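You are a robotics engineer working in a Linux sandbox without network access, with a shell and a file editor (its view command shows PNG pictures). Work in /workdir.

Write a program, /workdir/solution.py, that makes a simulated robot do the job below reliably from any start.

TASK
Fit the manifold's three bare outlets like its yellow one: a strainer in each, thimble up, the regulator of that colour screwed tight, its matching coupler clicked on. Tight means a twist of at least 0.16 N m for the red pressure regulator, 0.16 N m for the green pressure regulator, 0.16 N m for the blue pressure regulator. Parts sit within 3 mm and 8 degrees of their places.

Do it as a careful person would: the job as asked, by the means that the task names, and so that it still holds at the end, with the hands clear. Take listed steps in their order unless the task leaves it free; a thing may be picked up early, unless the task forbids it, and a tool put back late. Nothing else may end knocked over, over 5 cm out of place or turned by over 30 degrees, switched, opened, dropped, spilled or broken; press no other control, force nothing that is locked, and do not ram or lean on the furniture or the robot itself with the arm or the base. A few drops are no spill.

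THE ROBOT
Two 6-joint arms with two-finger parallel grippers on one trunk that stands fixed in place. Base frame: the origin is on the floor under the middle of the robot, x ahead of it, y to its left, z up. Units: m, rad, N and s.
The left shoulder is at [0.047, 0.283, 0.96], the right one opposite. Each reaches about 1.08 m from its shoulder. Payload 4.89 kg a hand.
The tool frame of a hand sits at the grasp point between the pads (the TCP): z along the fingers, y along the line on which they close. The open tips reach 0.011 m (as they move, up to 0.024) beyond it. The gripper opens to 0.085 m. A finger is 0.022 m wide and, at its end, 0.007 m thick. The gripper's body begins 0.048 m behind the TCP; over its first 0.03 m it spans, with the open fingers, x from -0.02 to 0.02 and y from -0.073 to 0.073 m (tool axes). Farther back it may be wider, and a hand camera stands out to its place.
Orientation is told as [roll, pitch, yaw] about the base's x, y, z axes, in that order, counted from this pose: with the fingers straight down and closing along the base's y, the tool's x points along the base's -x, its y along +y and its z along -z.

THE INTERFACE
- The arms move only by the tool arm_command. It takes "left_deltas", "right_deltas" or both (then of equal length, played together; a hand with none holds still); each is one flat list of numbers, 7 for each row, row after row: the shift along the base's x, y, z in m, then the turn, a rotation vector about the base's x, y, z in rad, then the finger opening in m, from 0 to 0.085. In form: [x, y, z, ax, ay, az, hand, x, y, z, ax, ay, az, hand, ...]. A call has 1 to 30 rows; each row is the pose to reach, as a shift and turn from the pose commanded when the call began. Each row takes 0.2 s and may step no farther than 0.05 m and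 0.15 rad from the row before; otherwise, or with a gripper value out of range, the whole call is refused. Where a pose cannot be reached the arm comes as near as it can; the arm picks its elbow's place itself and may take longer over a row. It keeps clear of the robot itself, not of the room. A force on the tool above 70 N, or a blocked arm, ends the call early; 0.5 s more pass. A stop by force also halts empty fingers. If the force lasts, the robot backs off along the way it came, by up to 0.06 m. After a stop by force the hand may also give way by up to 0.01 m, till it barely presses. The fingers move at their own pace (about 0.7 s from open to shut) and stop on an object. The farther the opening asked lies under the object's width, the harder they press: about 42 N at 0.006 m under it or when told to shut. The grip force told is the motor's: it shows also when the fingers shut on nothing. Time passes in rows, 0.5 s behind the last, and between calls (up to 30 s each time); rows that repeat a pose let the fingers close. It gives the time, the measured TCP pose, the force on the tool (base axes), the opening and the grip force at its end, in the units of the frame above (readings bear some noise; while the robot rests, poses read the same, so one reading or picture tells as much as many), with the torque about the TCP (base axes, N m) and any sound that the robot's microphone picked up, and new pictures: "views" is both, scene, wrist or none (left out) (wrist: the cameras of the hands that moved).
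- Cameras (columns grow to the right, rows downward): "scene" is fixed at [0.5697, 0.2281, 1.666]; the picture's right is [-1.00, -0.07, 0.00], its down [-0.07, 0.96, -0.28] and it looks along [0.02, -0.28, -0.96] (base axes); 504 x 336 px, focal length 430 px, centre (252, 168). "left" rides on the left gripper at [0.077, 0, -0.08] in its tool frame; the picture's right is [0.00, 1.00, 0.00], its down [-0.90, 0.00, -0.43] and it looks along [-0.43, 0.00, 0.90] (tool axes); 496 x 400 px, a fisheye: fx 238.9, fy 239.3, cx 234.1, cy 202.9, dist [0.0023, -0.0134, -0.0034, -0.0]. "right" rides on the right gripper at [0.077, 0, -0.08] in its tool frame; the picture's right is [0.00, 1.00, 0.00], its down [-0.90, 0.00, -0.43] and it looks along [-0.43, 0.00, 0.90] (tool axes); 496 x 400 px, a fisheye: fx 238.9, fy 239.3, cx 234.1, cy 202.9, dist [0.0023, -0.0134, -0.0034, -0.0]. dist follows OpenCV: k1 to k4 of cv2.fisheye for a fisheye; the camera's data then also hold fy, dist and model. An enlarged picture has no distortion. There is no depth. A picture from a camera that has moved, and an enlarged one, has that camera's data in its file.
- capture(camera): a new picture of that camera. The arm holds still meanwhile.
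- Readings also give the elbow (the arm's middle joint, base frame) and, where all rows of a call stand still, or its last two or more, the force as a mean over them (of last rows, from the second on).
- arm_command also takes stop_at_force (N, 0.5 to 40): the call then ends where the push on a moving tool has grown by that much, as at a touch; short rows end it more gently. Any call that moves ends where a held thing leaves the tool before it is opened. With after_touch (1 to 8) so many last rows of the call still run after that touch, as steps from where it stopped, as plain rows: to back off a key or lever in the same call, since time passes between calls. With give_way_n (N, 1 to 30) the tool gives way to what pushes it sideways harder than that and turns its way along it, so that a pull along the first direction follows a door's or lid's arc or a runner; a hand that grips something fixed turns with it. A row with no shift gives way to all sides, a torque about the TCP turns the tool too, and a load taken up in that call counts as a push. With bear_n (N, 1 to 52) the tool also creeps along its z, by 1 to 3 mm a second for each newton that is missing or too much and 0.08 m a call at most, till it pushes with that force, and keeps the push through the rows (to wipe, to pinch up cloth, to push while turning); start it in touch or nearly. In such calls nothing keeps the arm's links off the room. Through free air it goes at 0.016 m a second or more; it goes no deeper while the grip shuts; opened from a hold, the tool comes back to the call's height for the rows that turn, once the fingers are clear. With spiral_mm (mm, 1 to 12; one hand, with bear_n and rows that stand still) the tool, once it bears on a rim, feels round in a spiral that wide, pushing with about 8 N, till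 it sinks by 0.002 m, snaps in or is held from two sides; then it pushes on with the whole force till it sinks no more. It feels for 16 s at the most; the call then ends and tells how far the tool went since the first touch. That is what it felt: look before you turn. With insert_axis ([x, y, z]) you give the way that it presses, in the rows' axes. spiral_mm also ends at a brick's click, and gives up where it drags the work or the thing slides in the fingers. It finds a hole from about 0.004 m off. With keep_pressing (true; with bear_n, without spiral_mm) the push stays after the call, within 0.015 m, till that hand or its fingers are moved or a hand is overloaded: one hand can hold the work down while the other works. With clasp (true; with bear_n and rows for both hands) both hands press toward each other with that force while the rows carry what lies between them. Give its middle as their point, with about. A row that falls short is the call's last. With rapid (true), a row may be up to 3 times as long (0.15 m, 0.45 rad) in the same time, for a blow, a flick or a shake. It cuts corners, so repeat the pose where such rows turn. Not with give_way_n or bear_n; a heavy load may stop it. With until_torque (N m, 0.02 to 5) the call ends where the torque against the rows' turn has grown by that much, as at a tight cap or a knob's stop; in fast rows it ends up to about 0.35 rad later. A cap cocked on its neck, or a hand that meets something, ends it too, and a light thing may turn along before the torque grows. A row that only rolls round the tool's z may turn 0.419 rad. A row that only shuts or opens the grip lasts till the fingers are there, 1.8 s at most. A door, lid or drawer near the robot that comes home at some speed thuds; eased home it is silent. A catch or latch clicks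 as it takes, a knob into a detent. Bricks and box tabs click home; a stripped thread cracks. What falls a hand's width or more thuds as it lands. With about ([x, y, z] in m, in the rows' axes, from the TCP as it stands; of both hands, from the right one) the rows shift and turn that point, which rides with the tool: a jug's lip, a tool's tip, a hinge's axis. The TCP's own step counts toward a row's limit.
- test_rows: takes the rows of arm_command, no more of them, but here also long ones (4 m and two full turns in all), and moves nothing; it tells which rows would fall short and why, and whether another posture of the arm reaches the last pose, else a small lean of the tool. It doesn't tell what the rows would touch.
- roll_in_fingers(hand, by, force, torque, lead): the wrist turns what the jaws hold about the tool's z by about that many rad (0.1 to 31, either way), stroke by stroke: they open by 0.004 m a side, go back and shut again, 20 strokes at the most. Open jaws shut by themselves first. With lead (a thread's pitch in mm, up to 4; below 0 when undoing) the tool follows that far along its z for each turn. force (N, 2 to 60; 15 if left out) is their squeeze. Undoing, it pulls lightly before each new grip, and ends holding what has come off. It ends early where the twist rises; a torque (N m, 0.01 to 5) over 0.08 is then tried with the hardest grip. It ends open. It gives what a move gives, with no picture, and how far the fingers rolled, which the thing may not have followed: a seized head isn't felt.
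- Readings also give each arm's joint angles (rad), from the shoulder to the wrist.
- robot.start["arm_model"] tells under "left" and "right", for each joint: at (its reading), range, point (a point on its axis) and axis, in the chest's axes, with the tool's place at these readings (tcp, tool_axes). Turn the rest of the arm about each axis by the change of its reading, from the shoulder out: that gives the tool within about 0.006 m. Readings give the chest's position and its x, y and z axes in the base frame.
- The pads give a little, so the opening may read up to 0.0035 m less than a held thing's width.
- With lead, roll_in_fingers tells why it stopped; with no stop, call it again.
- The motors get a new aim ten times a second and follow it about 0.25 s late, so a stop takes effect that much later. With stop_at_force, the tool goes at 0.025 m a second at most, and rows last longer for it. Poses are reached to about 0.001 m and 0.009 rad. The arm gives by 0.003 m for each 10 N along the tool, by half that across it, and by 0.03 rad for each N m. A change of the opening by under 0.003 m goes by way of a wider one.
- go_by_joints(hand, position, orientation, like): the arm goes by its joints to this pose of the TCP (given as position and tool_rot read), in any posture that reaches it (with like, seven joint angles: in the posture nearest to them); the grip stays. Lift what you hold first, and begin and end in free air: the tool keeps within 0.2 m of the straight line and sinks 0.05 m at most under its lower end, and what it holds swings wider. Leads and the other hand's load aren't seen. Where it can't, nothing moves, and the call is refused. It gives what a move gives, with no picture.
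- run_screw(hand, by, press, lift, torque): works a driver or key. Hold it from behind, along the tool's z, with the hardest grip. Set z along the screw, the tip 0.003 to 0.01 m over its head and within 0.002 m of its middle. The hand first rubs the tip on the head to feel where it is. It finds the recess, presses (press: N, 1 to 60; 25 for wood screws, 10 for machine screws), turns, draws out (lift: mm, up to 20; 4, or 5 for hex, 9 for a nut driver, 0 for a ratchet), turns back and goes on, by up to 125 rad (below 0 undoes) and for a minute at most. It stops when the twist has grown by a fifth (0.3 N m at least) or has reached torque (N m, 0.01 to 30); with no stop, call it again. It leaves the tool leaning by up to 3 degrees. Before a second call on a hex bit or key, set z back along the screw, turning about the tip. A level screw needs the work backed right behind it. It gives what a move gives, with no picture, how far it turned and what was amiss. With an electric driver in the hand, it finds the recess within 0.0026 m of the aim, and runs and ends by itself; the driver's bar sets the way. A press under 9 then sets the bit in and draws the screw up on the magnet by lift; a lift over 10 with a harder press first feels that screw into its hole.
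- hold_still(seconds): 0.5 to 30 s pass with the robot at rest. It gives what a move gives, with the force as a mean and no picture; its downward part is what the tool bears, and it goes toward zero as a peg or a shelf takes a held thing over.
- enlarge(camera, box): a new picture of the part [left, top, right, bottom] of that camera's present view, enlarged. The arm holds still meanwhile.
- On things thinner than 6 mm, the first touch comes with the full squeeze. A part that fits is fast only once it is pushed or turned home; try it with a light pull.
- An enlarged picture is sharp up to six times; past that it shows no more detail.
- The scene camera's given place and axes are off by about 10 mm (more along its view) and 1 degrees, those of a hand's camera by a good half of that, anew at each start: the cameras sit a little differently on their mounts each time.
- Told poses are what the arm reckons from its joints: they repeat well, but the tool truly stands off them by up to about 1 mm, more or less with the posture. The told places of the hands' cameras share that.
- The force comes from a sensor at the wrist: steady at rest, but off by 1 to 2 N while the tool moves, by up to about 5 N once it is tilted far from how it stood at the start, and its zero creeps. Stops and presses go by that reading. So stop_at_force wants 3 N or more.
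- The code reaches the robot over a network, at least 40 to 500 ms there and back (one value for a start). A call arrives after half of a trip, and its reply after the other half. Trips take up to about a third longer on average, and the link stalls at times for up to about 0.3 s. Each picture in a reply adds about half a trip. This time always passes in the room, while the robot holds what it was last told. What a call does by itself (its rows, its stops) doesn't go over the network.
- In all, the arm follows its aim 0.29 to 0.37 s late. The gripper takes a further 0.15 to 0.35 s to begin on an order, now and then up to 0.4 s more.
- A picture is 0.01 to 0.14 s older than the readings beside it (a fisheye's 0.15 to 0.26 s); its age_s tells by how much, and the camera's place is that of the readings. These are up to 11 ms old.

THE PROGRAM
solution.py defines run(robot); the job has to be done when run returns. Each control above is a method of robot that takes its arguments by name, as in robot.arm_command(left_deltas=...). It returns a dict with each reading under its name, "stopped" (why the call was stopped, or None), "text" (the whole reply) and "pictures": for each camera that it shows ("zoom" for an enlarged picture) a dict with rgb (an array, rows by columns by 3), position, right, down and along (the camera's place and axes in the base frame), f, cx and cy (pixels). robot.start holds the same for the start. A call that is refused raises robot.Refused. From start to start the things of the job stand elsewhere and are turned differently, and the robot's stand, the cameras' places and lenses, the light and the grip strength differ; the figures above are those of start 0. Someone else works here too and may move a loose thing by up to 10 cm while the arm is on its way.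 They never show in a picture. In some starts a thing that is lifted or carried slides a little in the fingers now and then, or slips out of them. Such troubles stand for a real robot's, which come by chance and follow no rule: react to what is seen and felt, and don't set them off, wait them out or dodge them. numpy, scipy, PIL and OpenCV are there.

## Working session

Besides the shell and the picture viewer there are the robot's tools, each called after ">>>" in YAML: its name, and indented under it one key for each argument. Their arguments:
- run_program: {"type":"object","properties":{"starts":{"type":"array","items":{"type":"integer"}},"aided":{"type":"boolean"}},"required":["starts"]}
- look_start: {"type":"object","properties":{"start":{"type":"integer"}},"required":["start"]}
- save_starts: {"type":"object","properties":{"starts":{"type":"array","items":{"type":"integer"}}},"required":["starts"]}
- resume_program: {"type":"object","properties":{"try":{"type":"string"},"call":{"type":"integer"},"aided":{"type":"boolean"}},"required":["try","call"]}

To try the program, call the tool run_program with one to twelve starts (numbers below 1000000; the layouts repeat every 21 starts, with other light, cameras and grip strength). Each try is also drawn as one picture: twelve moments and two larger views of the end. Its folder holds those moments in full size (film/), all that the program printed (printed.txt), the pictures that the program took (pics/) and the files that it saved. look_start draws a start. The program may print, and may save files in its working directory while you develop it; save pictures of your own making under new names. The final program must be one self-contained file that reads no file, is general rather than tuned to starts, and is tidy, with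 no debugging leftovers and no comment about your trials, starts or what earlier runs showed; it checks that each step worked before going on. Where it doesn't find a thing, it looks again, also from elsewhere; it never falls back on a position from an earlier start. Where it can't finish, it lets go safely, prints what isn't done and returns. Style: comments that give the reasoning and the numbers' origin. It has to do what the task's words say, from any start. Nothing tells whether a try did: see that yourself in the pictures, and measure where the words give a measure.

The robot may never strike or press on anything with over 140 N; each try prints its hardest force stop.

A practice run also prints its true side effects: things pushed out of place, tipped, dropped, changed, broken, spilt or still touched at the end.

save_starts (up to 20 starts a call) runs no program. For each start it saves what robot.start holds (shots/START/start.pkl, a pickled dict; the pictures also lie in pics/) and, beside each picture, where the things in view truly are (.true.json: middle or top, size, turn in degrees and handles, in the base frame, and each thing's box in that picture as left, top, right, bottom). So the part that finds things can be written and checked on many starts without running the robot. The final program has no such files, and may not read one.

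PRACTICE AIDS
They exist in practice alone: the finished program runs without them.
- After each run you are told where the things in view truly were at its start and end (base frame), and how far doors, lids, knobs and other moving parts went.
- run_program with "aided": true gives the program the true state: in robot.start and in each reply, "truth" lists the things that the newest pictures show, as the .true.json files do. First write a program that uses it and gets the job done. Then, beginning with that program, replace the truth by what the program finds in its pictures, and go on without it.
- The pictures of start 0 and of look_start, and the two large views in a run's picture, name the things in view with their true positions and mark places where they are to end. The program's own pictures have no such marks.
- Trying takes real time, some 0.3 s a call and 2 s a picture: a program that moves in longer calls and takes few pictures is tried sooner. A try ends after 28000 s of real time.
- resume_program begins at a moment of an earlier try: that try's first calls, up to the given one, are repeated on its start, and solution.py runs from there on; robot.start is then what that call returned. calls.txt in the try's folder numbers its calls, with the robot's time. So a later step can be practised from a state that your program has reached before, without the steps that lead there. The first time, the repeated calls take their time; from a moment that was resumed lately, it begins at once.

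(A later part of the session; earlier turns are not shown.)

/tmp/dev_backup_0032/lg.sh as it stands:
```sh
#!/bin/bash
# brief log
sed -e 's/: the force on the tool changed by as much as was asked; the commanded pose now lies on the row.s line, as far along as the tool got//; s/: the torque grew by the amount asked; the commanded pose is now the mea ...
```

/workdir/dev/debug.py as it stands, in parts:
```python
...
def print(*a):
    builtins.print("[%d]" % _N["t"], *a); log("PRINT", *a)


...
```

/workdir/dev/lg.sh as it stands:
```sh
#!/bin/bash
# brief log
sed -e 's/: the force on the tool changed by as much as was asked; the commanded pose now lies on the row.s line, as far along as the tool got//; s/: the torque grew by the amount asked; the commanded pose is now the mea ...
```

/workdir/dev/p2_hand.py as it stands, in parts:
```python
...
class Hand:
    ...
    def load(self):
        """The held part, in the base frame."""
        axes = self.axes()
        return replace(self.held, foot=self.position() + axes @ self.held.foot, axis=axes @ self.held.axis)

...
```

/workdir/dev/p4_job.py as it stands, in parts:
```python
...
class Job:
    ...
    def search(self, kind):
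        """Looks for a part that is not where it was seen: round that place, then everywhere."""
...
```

```bash
cd /workdir; dev/lg.sh 022_start11 | awk '/^\[ *(6[0-9]|7[0-9]|8[0-9]|9[0-9]|1[0-4][0-9])\./' | cut -c1-230 | head -70; echo; dev/lg.sh 022_start7 | awk '/^\[ *(46[0-9]|47[0-9])\./' | cut -c1-330
```

```text
[  60.0 #52] look right br(767,297); gc(705,197); rs(699,136); rs(625,210); rr(628,70); rc(634,-18); rs(737,14); bc(841,60)
[  60.0 #53] look right br(767,297); gc(705,197); rs(699,136); rs(625,210); rr(628,70); rc(634,-18); rs(737,14); bc(841,60)
[  63.0 #56] look right br(767,297); gc(705,197); rs(699,136); rs(625,210); rr(628,70); rc(634,-18); rs(737,14); bc(841,60)
[  63.0 #57] look right br(767,297); gc(705,197); rs(699,136); rs(625,210); rr(628,70); rc(634,-18); rs(737,14); bc(841,60)
[  63.0 #57] === FIT red strainer [624.8 210.4 721.1] ax s0.68 -> red right cost 0.3 h9 tilt 0.00 aside 0 yaws -0.00 -0.53
[  63.0 #57] == pick ['red strainer [624.8 210.4 721.1] ax s0.68', 'right cost 0.3 h9 tilt 0.00 aside 0 yaws -0.00 -0.53']
[  68.1 #59] look right br(767,297); gc(705,197); rs(699,136); rs(625,210); rr(628,70); rc(634,-18); rs(737,14); bc(841,60)
[  68.1 #60]    close pic 60 red strainer [625.2 209.9 721.1] ax s0.85 c0.91 d[ 0.4 -0.5  0. ]
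[  72.4 #62]     {'saf': 6} -> None [0.625, 0.2094, 0.7544] F [-0.2, -0.02, -0.1] T [0.05, -0.03, 0.0] w 0.0241
[  74.1 #63] TROUBLE in pick the fingers did not close on the part
[  74.1 #63] TROUBLE in pick the fingers did not close on the part
[  74.1 #63] TROUBLE in fit the fingers did not close on the part
[  74.1 #63] PRINT The strainer for the red outlet: the fingers did not close on the part.
[  74.1 #63] == recover
[  75.8 #64] === FIT red strainer [736.9  13.9 721.1] ax s0.77 -> green right cost 1.2 h9 tilt 0.00 aside 0 yaws -0.00 -0.00
[  75.8 #64] == pick ['red strainer [736.9  13.9 721.1] ax s0.77', 'right cost 1.2 h9 tilt 0.00 aside 0 yaws -0.00 -0.00']
[  79.5 #66] look right br(767,297); gc(705,197); rs(699,136); rr(628,70); rc(634,-18); rs(737,14); bc(841,60)
[  79.5 #67]    close pic 67 red strainer [737.3  14.1 721.1] ax s0.88 c0.92 d[0.3 0.2 0. ]
[  83.9 #69]     {'saf': 6} -> None [0.7371, 0.0137, 0.7539] F [-0.28, 0.22, 0.3] T [0.01, -0.02, 0.01] w 0.0241
[  85.6 #70]    held [ 0.2295  0.     33.0791] [-0.002  0.    -1.   ] w 0.0133 41.7
[  85.6 #70] == insert ['right', 'green', -0.00]
[  88.0 #71] == check_load ['right']
[  88.0 #72]    check_load pic 72 red strainer [775.6   5.  820.1] ax[-0.02 -0.01  1.  ] s0.61 c0.87 d[-0.2  0.7  2.2]
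[  88.0 #72]    held [ 0.4236  0.     30.9161] [ 0.0214  0.     -0.9998] w 0.0133
[  88.0 #73]    close pic 73 green outlet [775.4   4.7 788.3] ax s0.83 c0.94 d[-0.2 -0.   0.2]
[  89.8 #74]    settled [ 0.2344  0.2032  0.1185 -4.0087 -2.5763  2.5932]
[  91.4 #75]     {'saf': 6} -> stopped in row 5 [0.776, 0.004, 0.8155] F [0.0, -0.6, 0.9] T [0.08, 0.01, 0.0] w 0.0133
[  92.7 #76]     {'saf': 6} -> stopped in row 3 [0.776, 0.0041, 0.8155] F [0.4, -0.6, 1.1] T [0.09, 0.08, 0.0] w 0.0133
[  92.7 #76]    let go at red strainer [775.4   4.9 784.9] ax s0.61 F [ 0.4 -0.6  1.1]
[  94.4 #77] == review ['strainer', 'green']
[  96.5 #79]    close pic 79 red strainer [775.    5.7 783. ] ax[ 0.03 -0.    1.  ] s0.71 c0.83 d[-0.5  0.9  0. ]
[  96.5 #79] === FIT red strainer [699.4 136.5 721.1] ax s0.76 -> red right cost 0.7 h9 tilt 0.00 aside 0 yaws -0.79 -0.53
[  96.5 #79] == pick ['red strainer [699.4 136.5 721.1] ax s0.76', 'right cost 0.7 h9 tilt 0.00 aside 0 yaws -0.79 -0.53']
[ 100.0 #81] look right br(767,297); gc(705,197); rs(699,136); rr(628,70); rc(634,-18); bc(841,60)
[ 100.0 #82]    close pic 82 red strainer [700.1 135.9 721.1] ax s0.90 c0.94 d[ 0.7 -0.6  0. ]
[ 104.3 #84]     {'saf': 6} -> None [0.6993, 0.1352, 0.7544] F [0.39, -0.15, -0.17] T [0.01, 0.06, 0.0] w 0.0234
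[ 106.0 #85]    held [-0.3917  0.     33.5804] [ 0.003  0.    -1.   ] w 0.0133 41.7
[ 106.0 #85] == insert ['right', 'red', -0.52]
[ 108.9 #86] == check_load ['right']
[ 108.9 #87]    check_load pic 87 red strainer [775.5  77.2 819.1] ax s0.66 c0.88 d[-0.2  0.6  1. ]
[ 108.9 #87]    held [ 0.044  0.    32.543] [-0.0056  0.     -1.    ] w 0.0133
[ 108.9 #88]    close pic 88 red outlet [775.4  77.1 788.4] ax s0.88 c0.97 d[-0.3  0.4  0.3]
[ 110.8 #89]    settled [-0.3141  0.0802 -0.2386 -3.6139  3.7391 -4.1278]
[ 112.2 #90]     {'saf': 6} -> stopped in row 4 [0.7753, 0.0763, 0.8202] F [-0.6, -0.6, 0.5] T [0.05, 0.06, -0.01] w 0.0133
[ 113.4 #91]     {'saf': 6} -> stopped in row 3 [0.7751, 0.0762, 0.8197] F [-0.8, 0.1, -0.7] T [-0.06, 0.02, 0.0] w 0.0133
[ 120.7 #92]     {'bear_n': 8, 'spiral_mm': 4, 'insert_axis': [0, 0, -1]} -> stopped in row 3: it sank and bears again, or is held from two sides; the commanded pose is now the measured one [0.7739, 0.0752, 0.816] F [-0.18, -0.38,
[ 120.7 #92]    let go at red strainer [774.9  76.3 783.7] ax[-0.01 -0.01  1.  ] s0.66 F [-0.18 -0.38  7.44]
[ 122.4 #93] == review ['strainer', 'red']
[ 124.6 #95]    close pic 95 red strainer [774.8  76.9 783. ] ax[ 0.02 -0.01  1.  ] s0.72 c0.84 d[-0.9  0.2  0. ]
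[ 124.6 #95] == search [(<<run_path>.Shape object at 0x7f1f96800440>, 'red')]
[ 132.3 #99] look left br(767,297); gc(705,197); rr(628,70); rc(634,-18); bc(841,60)
[ 132.3 #101]    exam pic 101 green regulator [827.1 164.6 721.1] ax s0.72 c0.95 d[-10.3  -2.3  -0. ] | green coupler [848.  164.2 721.1] ax s0.22 c0.87 d[-3.2  0.7 -0. ]
[ 132.3 #102]    exam pic 102 red regulator [684.6 260.6 721.1] ax s0.03 c0.35 d[-0.1  1.6  0. ] | red coupler [695.4 263.5 721.1] ax s0.10 c0.55 d[-0.8  0.6 -0. ] | red strainer [690.4 263.3 721.1] ax s0.74 c0.91 d[-0.8 -0.5  0. 
[ 132.3 #102] look left br(767,297); gc(705,197); rr(628,70); rc(634,-18); bc(841,60); gr(827,165); rs(690,263)
[ 132.3 #102] === FIT red strainer [690.4 263.3 721.1] ax s0.74 -> blue left cost 0.1 h9 tilt 0.00 aside 0 yaws -0.00 -0.00
[ 132.3 #102] == pick ['red strainer [690.4 263.3 721.1] ax s0.74', 'left cost 0.1 h9 tilt 0.00 aside 0 yaws -0.00 -0.00']
[ 135.7 #104] look left br(767,297); gc(705,197); rr(628,70); rc(634,-18); bc(841,60); gr(827,165); rs(690,263)
[ 135.7 #105]    close pic 105 red strainer [690.9 263.4 721.1] ax s0.71 c0.90 d[ 0.4  0.1 -0. ]
[ 139.8 #107]     {'saf': 6} -> None [0.6905, 0.2632, 0.7543] F [-0.29, 0.13, 0.03] T [-0.05, -0.05, 0.03] w 0.0234
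[ 141.8 #108]    held [-0.39   0.    33.203] [ 0.004  0.    -1.   ] w 0.0133 42.0
[ 141.8 #108] == insert ['left', 'blue', -0.00]
[ 145.9 #109] == check_load ['left']
[ 145.9 #110]    check_load pic 110 red strainer [774.3 -66.  819.1] ax[-0.   -0.02  1.  ] s0.66 c0.88 d[-0.8  0.8  0.7]
[ 145.9 #110]    held [ 0.412   0.     32.4674] [ 0.0019  0.     -1.    ] w 0.0133
[ 145.9 #111]    close pic 111 blue outlet [775.6 -67.5 788.2] ax s0.86 c0.96 d[ 0.2 -0.3  0.1]

[ 461.9 #293]     {'saf': 24} -> stopped in row 9 ['heard: snap'] [0.8249, -0.1182, 0.8934] F [-2.49, 0.65, 25.73] T [-0.02, 0.07, 0.03] w 0.0
[ 463.2 #294]     {} -> None [0.8253, -0.1187, 0.9081] F [-0.31, 0.14, -0.5] T [-0.04, -0.06, 0.01] w 0.038
[ 465.3 #296]    close pic 296 blue coupler [ 824.2 -118.7  821.5] ax s0.71 c0.81 d[-0.1  0.2  0. ]
[ 465.3 #297]    close pic 297 blue coupler [ 821.4 -118.9  830.3] ax[-0.04 -0.    1.  ] s0.41 c0.79 d[-2.9 -0.   0. ]
[ 465.3 #297] === FIT green coupler [754.7 120.9 720. ] ax s0.79 -> green right cost 0.7 h5 tilt 0.00 aside 0 yaws 0.26 0.00
[ 465.3 #297] == pick ['green coupler [754.7 120.9 720. ] ax s0.79', 'right cost 0.7 h5 tilt 0.00 aside 0 yaws 0.26 0.00']
[ 469.3 #300]    exam pic 300 red regulator [738.2  72.7 720. ] ax s0.19 c0.60 d[-0.5  0.1  0. ] | red coupler [744.8  70.3 720. ] ax s0.86 c0.96 d[-0.9  0.5  0. ] | red strainer [740.3  69.3 720. ] ax s0.25 c0.66 d[-2.1 -4.7 -0. ]
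[ 469.3 #300] look right gc(755,121); rc(745,70)
[ 469.3 #301]    close pic 301 green coupler [756.  121.2 720. ] ax s0.77 c0.89 d[1.3 0.3 0. ]
[ 469.3 #301] TROUBLE in pick something new stands by the part
[ 469.3 #301] TROUBLE in pick something new stands by the part
[ 469.3 #301] TROUBLE in fit something new stands by the part
[ 469.3 #301] PRINT The coupler for the green outlet: something new stands by the part.
[ 469.3 #301] == recover
[ 471.7 #302] === FIT red coupler [744.8  70.3 720. ] ax s0.86 -> red right cost 0.4 h5 tilt 0.00 aside 0 yaws 0.52 0.00
[ 471.7 #302] == pick ['red coupler [744.8  70.3 720. ] ax s0.86', 'right cost 0.4 h5 tilt 0.00 aside 0 yaws 0.52 0.00']
[ 473.6 #304] look right gc(756,121); rc(745,70)
[ 473.6 #305]    close pic 305 red coupler [744.4  70.3 720. ] ax s0.86 c0.97 d[-0.4  0.   0. ]
[ 478.7 #307]     {'saf': 6} -> None [0.7444, 0.0705, 0.7494] F [-0.13, 0.35, -0.24] T [-0.01, -0.01, 0.0] w 0.038
```

```bash
cd /workdir; for r in runs/02[012]_*; do f=$r/log.txt; [ -f $f ] || f=$r/printed.txt; echo -n "$r: "; grep "check_load pic" $f | python3 -c "
import sys,re
o=[]
for l in sys.stdin:
    k=re.search(r'(strainer|regulator|coupler)',l).group(1)[0]; s=re.search(r' s(\d\.\d+)',l).group(1); d=re.search(r' d\[(.*?)\]',l).group(1).split(); ax=re.search(r'ax\[(.*?)\]',l)
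    o.append('%s%s(%s)%s'%(k,s[1:],','.join(d),'' if not ax or float(ax.group(1).split()[2])>0.995 else 'LEAN'))
print(' '.join(o))"; done; grep -h "snap" runs/022*/log.txt | cut -c1-20,150-260 | head -20
```

```text
runs/020_start1: 
runs/021_start10: s.66(-0.6,0.3,1.9) s.61(-0.7,-1.,2.2) s.60(-0.3,-1.3,1.4) r.71(0.3,-0.4,-0.1) r.63(0.2,-1.1,-0.4) r.67(0.2,-0.3,0.6) c.71(0.6,-0.3,0.2) c.75(-0.3,-0.4,0.1) c.63(0.4,-0.7,0.)
runs/021_start12: s.65(0.5,0.6,0.4) s.68(0.1,0.4,0.4) s.64(1.6,0.5,-0.2) r.69(-0.1,0.4,0.1) r.68(-0.4,0.5,-0.9) r.68(0.4,0.1,-0.5) c.70(0.6,0.1,0.4) c.79(-0.,0.2,0.3) c.72(0.2,0.2,-0.1)
runs/021_start18: s.61(-0.4,-1.5,1.1) s.52(-0.1,-1.,0.1) s.65(1.,-1.2,0.1) r.71(0.1,-0.9,-0.1) r.69(-0.1,-0.6,-0.3) r.68(-0.7,-0.8,-0.2) c.77(-0.,-0.6,0.4) c.79(-0.3,-1.,0.4) c.76(-0.1,-1.,0.6)
runs/021_start3: s.55(-0.4,-0.,1.9) s.76(0.5,0.3,0.4) r.75(0.6,-0.1,-0.3) r.76(-0.3,-0.,0.2) c.82(0.5,-0.1,-0.1) c.78(0.2,0.1,0.)
runs/021_start4: s.61(-0.1,0.2,0.4) s.58(0.3,0.2,0.) s.67(0.1,0.9,0.4) r.75(0.4,-0.4,-0.6) r.78(0.2,0.2,-0.3) r.69(-0.3,0.2,-0.2) c.76(0.4,0.1,0.5) c.81(0.,0.2,3.5) c.75(0.3,0.2,-0.2)
runs/021_start7: s.69(-0.6,0.8,1.3) s.58(0.5,0.1,0.4) s.67(-0.6,-0.6,1.9) r.73(-0.1,0.4,-4.6) r.75(0.4,-0.,-0.3) c.80(0.3,0.2,0.1) c.74(0.5,0.5,-0.2)
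runs/022_start11: s.61(-0.2,0.7,2.2) s.66(-0.2,0.6,1.) s.66(-0.8,0.8,0.7) r.69(0.2,0.2,-5.5) r.75(0.3,-0.1,-0.7) r.72(0.3,0.2,-0.1) c.82(0.,0.1,-0.2) c.79(0.1,0.1,-0.1) c.85(-0.7,0.4,1.4)
runs/022_start13: s.70(-0.1,-0.5,0.6) s.62(0.4,0.1,0.4) s.69(-0.5,0.6,1.) r.72(0.1,-0.2,-1.5) r.57(-0.3,-0.5,-0.6) r.68(0.2,0.2,0.) c.77(0.5,0.4,0.2) c.78(-0.1,0.3,0.6) c.83(-0.8,0.3,2.2)
runs/022_start3: s.48(0.1,-0.9,0.9) s.63(-0.9,-1.7,0.7) s.60(-0.8,-0.5,0.1)LEAN r.78(0.1,-0.6,-0.) r.74(0.1,-1.,-0.4) r.72(-0.1,-0.8,-0.5) c.79(0.4,-0.7,-0.1) c.78(0.8,-0.4,0.1) c.61(0.4,-0.6,0.3)
runs/022_start5: s.74(-1.4,-0.7,2.) s.52(0.5,-0.3,0.5) s.66(0.5,-0.,0.2) r.67(0.2,0.5,0.) r.43(2.3,1.2,-4.1) r.70(0.4,0.3,-0.) c.82(-0.1,-0.3,1.2) c.83(-0.2,-0.5,0.5) c.79(-0.,-0.1,-0.1)
runs/022_start7: s.76(0.5,1.1,0.9) s.61(0.4,0.1,0.8) s.56(0.9,-0.2,1.1) r.76(0.2,0.4,0.2) r.79(0.4,-0.3,-0.5) r.84(0.3,0.1,0.3) c.74(0.,0.3,0.2) c.78(0.6,0.4,0.1) c.76(0.8,0.1,0.)
runs/022_start9: s.55(0.1,-0.4,1.2) s.48(0.4,-0.7,1.1) s.52(1.3,-0.4,0.2) r.68(0.5,-0.5,-0.2) r.65(0.3,0.,-0.5) r.72(0.1,-0.4,0.7) c.74(-0.1,-1.1,0.4) c.79(0.2,-0.3,0.1) c.70(0.2,-0.5,0.1)
[ 517.5 #321]     {'w lies on the row's line, as far along as the tool got ['heard: snap'] [0.7771, 0.0041, 0.8949] F [-0.6, 0.2, 3
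[ 548.8 #342]     {'w lies on the row's line, as far along as the tool got ['heard: snap'] [0.7761, 0.0767, 0.8946] F [-0.5, -0.6, 
[ 583.3 #365]     {'w lies on the row's line, as far along as the tool got ['heard: snap'] [0.7756, -0.068, 0.8948] F [-1.5, -0.4, 
[ 449.2 #281]     {'w lies on the row's line, as far along as the tool got ['heard: snap'] [0.6762, -0.1182, 0.8942] F [-1.7, -1.2,
[ 484.2 #303]     {'w lies on the row's line, as far along as the tool got ['heard: snap'] [0.6764, 0.0255, 0.8943] F [-2.4, -1.1, 
[ 518.8 #327]     {'w lies on the row's line, as far along as the tool got ['heard: snap'] [0.6751, -0.0465, 0.8944] F [-1.4, -0.8,
[ 472.0 #297]     {'ow lies on the row's line, as far along as the tool got ['heard: snap'] [0.7267, -0.0975, 0.8938] F [-0.3, -0.1
[ 510.3 #320]     {'w lies on the row's line, as far along as the tool got ['heard: snap'] [0.7255, -0.0239, 0.8944] F [-2.7, 0.7, 
[ 555.9 #346]     {'ow lies on the row's line, as far along as the tool got ['heard: snap'] [0.7262, -0.1697, 0.8941] F [-1.0, 0.4,
[ 500.4 #306]     {'w lies on the row's line, as far along as the tool got ['heard: snap'] [0.8252, 0.0036, 0.8946] F [-1.6, 0.7, 3
[ 534.7 #327]     {'w lies on the row's line, as far along as the tool got ['heard: snap'] [0.8264, 0.0753, 0.8947] F [-1.0, 0.3, 3
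[ 571.0 #349]     {'ow lies on the row's line, as far along as the tool got ['heard: snap'] [0.826, -0.068, 0.8938] F [-1.8, 0.2, 2
[ 461.9 #293]     {'ow lies on the row's line, as far along as the tool got ['heard: snap'] [0.8249, -0.1182, 0.8934] F [-2.49, 0.6
[ 505.1 #323]     {'ow lies on the row's line, as far along as the tool got ['heard: snap'] [0.8249, 0.0255, 0.8935] F [-5.46, -0.0
[ 536.7 #344]     {'ow lies on the row's line, as far along as the tool got ['heard: snap'] [0.8254, -0.0462, 0.8936] F [-3.89, -1.
[ 541.7 #294]     {'ow lies on the row's line, as far along as the tool got ['heard: snap'] [0.8262, 0.0032, 0.894] F [-0.6, 0.6, 2
[ 590.9 #319]     {'w lies on the row's line, as far along as the tool got ['heard: snap'] [0.8266, 0.0749, 0.8944] F [-0.7, 0.2, 3
[ 640.8 #343]     {'ow lies on the row's line, as far along as the tool got ['heard: snap'] [0.8266, -0.0682, 0.8939] F [-0.1, 0.2,
```

```bash
cd /workdir; for s in 11 5 9 3 13; do echo S$s; dev/lg.sh 022_start$s | grep -A9 "== click" | grep "saf\|close" | cut -c1-170 | head -9; done; dev/lg.sh 022_start5 | grep -B8 -A12 "s0.43" | cut -c1-200
```

```text
S11
[ 517.5 #321]     {'saf': 24} -> stopped in row 8 ['heard: snap'] [0.7771, 0.0041, 0.8949] F [-0.6, 0.2, 3.7] T [0.07, 0.04, 0.0] w 0.0
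[ 520.9 #324]    close pic 324 green coupler [775.4   4.3 822.6] ax s0.67 c0.83 d[-0.1 -0.5  0. ]
[ 520.9 #325]    close pic 325 green coupler [773.    4.6 831.4] ax[-0.05 -0.    1.  ] s0.42 c0.81 d[-2.5 -0.1  0. ]
[ 548.8 #342]     {'saf': 24} -> stopped in row 8 ['heard: snap'] [0.7761, 0.0767, 0.8946] F [-0.5, -0.6, 4.3] T [0.12, 0.04, -0.01] w 0.0
[ 552.4 #345]    close pic 345 red coupler [775.4  76.4 822.6] ax s0.66 c0.83 d[-0.3 -0.3  0. ]
[ 552.4 #346]    close pic 346 red coupler [772.7  76.5 831.4] ax[-0.04 -0.    1.  ] s0.46 c0.82 d[-3.  -0.3  0. ]
[ 583.3 #365]     {'saf': 24} -> stopped in row 8 ['heard: snap'] [0.7756, -0.068, 0.8948] F [-1.5, -0.4, 4.0] T [0.13, 0.06, 0.02] w 0.0
[ 586.9 #368]    close pic 368 blue coupler [775.3 -67.5 822.6] ax s0.68 c0.81 d[-0.  -0.2  0. ]
[ 586.9 #369]    close pic 369 blue coupler [772.7 -67.6 831.4] ax[-0.04  0.    1.  ] s0.42 c0.80 d[-2.7 -0.3  0. ]
S5
[ 500.4 #306]     {'saf': 24} -> stopped in row 8 ['heard: snap'] [0.8252, 0.0036, 0.8946] F [-1.6, 0.7, 3.4] T [-0.02, 0.03, 0.01] w 0.0
[ 503.9 #309]    close pic 309 green coupler [825.4   4.  821.7] ax s0.67 c0.82 d[-0.1  0.3  0. ]
[ 503.9 #310]    close pic 310 green coupler [823.2   4.  830.5] ax[-0.03 -0.    1.  ] s0.49 c0.81 d[-2.4  0.2  0. ]
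[ 534.7 #327]     {'saf': 24} -> stopped in row 8 ['heard: snap'] [0.8264, 0.0753, 0.8947] F [-1.0, 0.3, 3.9] T [0.02, -0.03, 0.0] w 0.0
[ 538.2 #330]    close pic 330 red coupler [825.4  75.9 821.7] ax s0.74 c0.81 d[-0.2  0.1  0. ]
[ 538.2 #331]    close pic 331 red coupler [823.   76.2 830.5] ax[-0.03 -0.01  1.  ] s0.47 c0.80 d[-2.6  0.5  0. ]
[ 571.0 #349]     {'saf': 24} -> stopped in row 8 ['heard: snap'] [0.826, -0.068, 0.8938] F [-1.8, 0.2, 2.9] T [-0.03, -0.08, 0.04] w 0.0
[ 574.5 #352]    close pic 352 blue coupler [825.5 -68.1 821.7] ax s0.72 c0.79 d[0.1 0.2 0. ]
[ 574.5 #353]    close pic 353 blue coupler [823.  -67.9 830.5] ax[-0.03 -0.01  1.  ] s0.45 c0.78 d[-2.4  0.4  0. ]
S9
[ 541.7 #294]     {'saf': 24} -> stopped in row 8 ['heard: snap'] [0.8262, 0.0032, 0.894] F [-0.6, 0.6, 2.9] T [-0.01, -0.03, 0.0] w 0.0
[ 545.6 #297]    close pic 297 green coupler [825.4   3.2 822.5] ax s0.66 c0.83 d[ 0.1 -0.5  0. ]
[ 545.6 #298]    close pic 298 green coupler [822.6   3.3 831.3] ax[-0.04 -0.01  1.  ] s0.45 c0.82 d[-2.7 -0.5  0. ]
[ 590.9 #319]     {'saf': 24} -> stopped in row 8 ['heard: snap'] [0.8266, 0.0749, 0.8944] F [-0.7, 0.2, 3.9] T [0.04, 0.03, 0.01] w 0.0
[ 595.3 #322]    close pic 322 red coupler [825.3  75.2 822.5] ax s0.61 c0.83 d[ 0.3 -0.5 -0. ]
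[ 595.3 #323]    close pic 323 red coupler [823.   75.1 831.3] ax[-0.05 -0.01  1.  ] s0.43 c0.81 d[-2.  -0.6  0. ]
[ 640.8 #343]     {'saf': 24} -> stopped in row 8 ['heard: snap'] [0.8266, -0.0682, 0.8939] F [-0.1, 0.2, 2.2] T [0.05, 0.01, -0.02] w 0.0
[ 644.7 #346]    close pic 346 blue coupler [825.2 -68.6 822.5] ax s0.70 c0.82 d[-0.4 -0.3  0. ]
[ 644.7 #347]    close pic 347 blue coupler [822.5 -68.8 831.3] ax[-0.04 -0.    1.  ] s0.41 c0.81 d[-3.1 -0.5  0. ]
S3
[ 472.0 #297]     {'saf': 24} -> stopped in row 8 ['heard: snap'] [0.7267, -0.0975, 0.8938] F [-0.3, -0.1, 2.9] T [-0.01, 0.0, 0.0] w 0.0
[ 475.6 #300]    close pic 300 green coupler [726.  -97.9 822. ] ax[0.01 0.01 1.  ] s0.67 c0.82 d[0.1 0.1 0. ]
[ 475.6 #301]    close pic 301 green coupler [723.5 -97.9 830.8] ax[-0.02 -0.    1.  ] s0.45 c0.80 d[-2.4  0.1  0. ]
[ 510.3 #320]     {'saf': 24} -> stopped in row 8 ['heard: snap'] [0.7255, -0.0239, 0.8944] F [-2.7, 0.7, 2.2] T [-0.16, -0.04, 0.01] w 0.0
[ 513.8 #323]    close pic 323 red coupler [725.6 -26.1 822. ] ax s0.73 c0.82 d[-0.4 -0.1  0. ]
[ 513.8 #324]    close pic 324 red coupler [723.  -25.7 830.8] ax[-0.03 -0.01  1.  ] s0.41 c0.81 d[-3.   0.3  0. ]
[ 555.9 #346]     {'saf': 24} -> stopped in row 7 ['heard: snap'] [0.7262, -0.1697, 0.8941] F [-1.0, 0.4, 1.0] T [-0.07, -0.02, 0.0] w 0.0
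[ 559.4 #349]    close pic 349 blue coupler [ 725.8 -169.9  822. ] ax[0.03 0.01 1.  ] s0.68 c0.81 d[0.  0.1 0. ]
[ 559.4 #350]    close pic 350 blue coupler [ 723.3 -170.   830.8] ax[-0.01  0.01  1.  ] s0.48 c0.79 d[-2.5  0.   0. ]
S13
[ 449.2 #281]     {'saf': 24} -> stopped in row 8 ['heard: snap'] [0.6762, -0.1182, 0.8942] F [-1.7, -1.2, 2.5] T [0.19, -0.08, 0.03] w 0.0
[ 452.8 #284]    close pic 284 blue coupler [ 675.6 -118.2  823. ] ax s0.68 c0.80 d[-0.2 -0.1  0. ]
[ 452.8 #285]    close pic 285 blue coupler [ 672.8 -118.1  831.8] ax[-0.04 -0.01  1.  ] s0.41 c0.79 d[-3.  -0.1  0. ]
[ 484.2 #303]     {'saf': 24} -> stopped in row 8 ['heard: snap'] [0.6764, 0.0255, 0.8943] F [-2.4, -1.1, 3.3] T [0.17, -0.01, 0.04] w 0.0
[ 487.7 #306]    close pic 306 red coupler [675.7  26.1 823. ] ax s0.68 c0.82 d[-0.1  0.2  0. ]
[ 487.7 #307]    close pic 307 red coupler [673.   26.  831.8] ax[-0.04 -0.01  1.  ] s0.46 c0.81 d[-2.8  0.1  0. ]
[ 518.8 #327]     {'saf': 24} -> stopped in row 7 ['heard: snap'] [0.6751, -0.0465, 0.8944] F [-1.4, -0.8, 2.1] T [0.13, -0.01, 0.01] w 0.0
[ 522.3 #330]    close pic 330 green coupler [675.7 -46.1 823. ] ax[ 0.03 -0.    1.  ] s0.68 c0.82 d[-0.1  0.   0. ]
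[ 522.3 #331]    close pic 331 green coupler [673.1 -46.1 831.8] ax[-0.02 -0.01  1.  ] s0.41 c0.81 d[-2.7  0.   0. ]
[ 241.4 #163] === FIT blue regulator [772.3  69.7 720.2] ax s0.78 -> blue left cost 0.8 h18 tilt 0.10 aside 0 yaws -0.00 0.26
[ 241.4 #163] == pick ['blue regulator [772.3  69.7 720.2] ax s0.78', 'left cost 0.8 h18 tilt 0.10 aside 0 yaws -0.00 0.26']
[ 246.5 #165] look left rc(728,366); br(772,70); gc(657,-139); bc(728,-92); rr(860,-92)
[ 246.5 #166]    close pic 166 blue regulator [772.7  69.8 720.2] ax s0.76 c0.93 d[0.4 0.1 0. ]
[ 251.7 #168]     {'saf': 6} -> None [0.7711, 0.0697, 0.7632] F [-0.28, 0.41, 0.32] T [-0.06, -0.05, 0.02] w 0.0425
[ 253.8 #169]    held [ 2.7442  0.     43.1466] [-0.1018  0.     -0.9948] w 0.032 24.1
[ 253.8 #169] == insert ['left', 'blue', 0.26]
[ 257.2 #170] == check_load ['left']
[ 257.2 #171]    check_load pic 171 blue regulator [827.5 -67.3 829.6] ax[0.02 0.03 1.  ] s0.43 c0.90 d[ 2.3  1.2 -4.1]
[ 257.2 #171]    held [ 0.6249  0.     47.482 ] [-0.1309  0.     -0.9914] w 0.032
[ 257.2 #172]    close pic 172 blue outlet [825.5 -68.2 787.4] ax s0.83 c0.94 d[0.1 0.1 0.2]
[ 258.9 #173]    settled [-0.3145  0.0719 -0.347  -1.3253 -2.7158 -2.6229]
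[ 261.2 #174]     {'saf': 6} -> stopped in row 8 [0.8202, -0.0698, 0.831] F [-0.9, 0.5, 1.3] T [-0.07, -0.11, 0.01] w 0.032
[ 262.4 #175]     {'saf': 6} -> stopped in row 3 [0.8202, -0.0698, 0.8309] F [-0.4, 0.4, 1.3] T [-0.04, -0.08, 0.01] w 0.032
[ 262.4 #175]    let go at blue regulator [825.6 -68.3 783.7] ax s0.43 F [-0.4  0.4  1.3]
[ 264.3 #176] == review ['regulator', 'blue']
[ 266.7 #178]    close pic 178 blue regulator [825.6 -68.3 782. ] ax s0.80 c0.94 d[ 0.1 -0.   0. ]
[ 266.7 #178] == screw ['blue']
[ 266.7 #178]    strokes right 0.0 2.88 -2.36
[ 276.5 #181]    close pic 181 blue regulator [825.4 -68.4 781.9] ax s0.77 c0.93 d[-0.1 -0.2 -0.1]
[ 280.5 #182]     {'saf': 6} -> None [0.8254, -0.0681, 0.8249] F [-0.61, -0.12, 0.23] T [0.03, -0.12, 0.02] w 0.0421
[ 328.4 #203]     {'rapid': True, 'until_torque': 0.1} -> stopped in row 7 [0.8242, -0.0682, 0.8191] F [-0.3, 0.7, 0.1] T [-0.04, -0.03, -0.08] w 0.032
0.13 0.11 0.12 0.14 0.16 0.19 0.22 0.22 0.24 0.22 0.24 0.25 0.28 0.24 0.29 0.26 0.30 0.24 0.27 0.30 [ 362.1 #228]    close pic 228 blue regulator [825.2 -68.3 777. ] ax s0.82 c0.95 d[-0.3 -0.  -0. ]
[ 362.1 #229]    close pic 229 blue regulator [824.  -67.8 782. ] ax[-0.02  0.    1.  ] s0.54 c0.92 d[-1.5  0.4  0. ]
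[ 362.1 #229] === FIT red regulator [860.3 -91.8 720.2] ax s0.73 -> red right cost 2.5 h18 tilt -0.10 aside 0 yaws -0.13 -1.83
[ 362.1 #229] == pick ['red regulator [860.3 -91.8 720.2] ax s0.73', 'right cost 2.5 h18 tilt -0.10 aside 0 yaws -0.13 -1.83']
[ 365.4 #231] look right rc(728,366); gc(657,-139); bc(728,-92); rr(860,-92)
```

```bash
cd /workdir; python3 - <<'E'
import pickle
d=pickle.load(open('shots/0/start.pkl','rb'))
m=d['arm_model']
for side in ('left','right'):
    print(side, {k:v for k,v in m[side].items() if k!='joints'} if isinstance(m[side],dict) else '')
    for j in (m[side]['joints'] if isinstance(m[side],dict) and 'joints' in m[side] else m[side]): print('  ',j)
E
```

```text
left {'at': [0.09215, -0.07819, 0.0, 1.67482, 1.59785, 1.5708, 0.09338], 'range': [[-2.96706, 2.96706], [-1.65806, 1.95477], [0.0, 0.0], [0.03491, 2.86234], [-1.15192, 4.76475], [-2.96706, 2.96706], [-3.05433, 3.05433]], 'point': [[0.06, 0.42, 0.0], [0.0473, 0.2826, 0.0], [0.0473, 0.2826, 0.0], [0.0263, 0.4161, 0.4237], [0.4165, 0.38, 0.4136], [0.4048, 0.2536, 0.4136], [0.5045, 0.2444, 0.3137]], 'axis': [[0.0, 0.0, -1.0], [0.092, 0.9958, 0.0], [0.0, 0.0, 0.0], [0.092, 0.9958, 0.0], [-0.092, -0.9958, 0.0], [0.9958, -0.092, 0.0011], [-0.0011, 0.0001, 1.0]], 'slides': [False, False, False, False, False, False, False], 'tcp': [0.5047, 0.2444, 0.1716], 'tool_axes': [[-1.0, -0.0013, -0.0011], [-0.0013, 1.0, -0.0001], [0.0011, -0.0001, -1.0]]}
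   at
   range
   point
   axis
   slides
   tcp
   tool_axes
right {'at': [0.17523, 0.03107, 0.0, 1.79018, 1.82282, 1.57097, 0.17209], 'range': [[-2.96706, 2.96706], [-1.65806, 1.95477], [0.0, 0.0], [0.03491, 2.86234], [-1.15192, 4.76475], [-2.96706, 2.96706], [-3.05433, 3.05433]], 'point': [[0.06, -0.42, 0.0], [0.0359, -0.2841, 0.0], [0.0359, -0.2841, 0.0], [0.0718, -0.4108, 0.4248], [0.4457, -0.3446, 0.3276], [0.4236, -0.2196, 0.3276], [0.5222, -0.2021, 0.2278]], 'axis': [[0.0, 0.0, 1.0], [-0.1743, 0.9847, 0.0], [0.0, 0.0, 0.0], [-0.1743, 0.9847, 0.0], [0.1743, -0.9847, 0.0], [-0.9847, -0.1743, -0.0015], [0.0015, 0.0001, -1.0]], 'slides': [False, False, False, False, False, False, False], 'tcp': [0.5224, -0.2021, 0.0857], 'tool_axes': [[-1.0, -0.0031, -0.0015], [-0.0031, 1.0, 0.0001], [0.0015, 0.0001, -1.0]]}
   at
   range
   point
   axis
   slides
   tcp
   tool_axes
```

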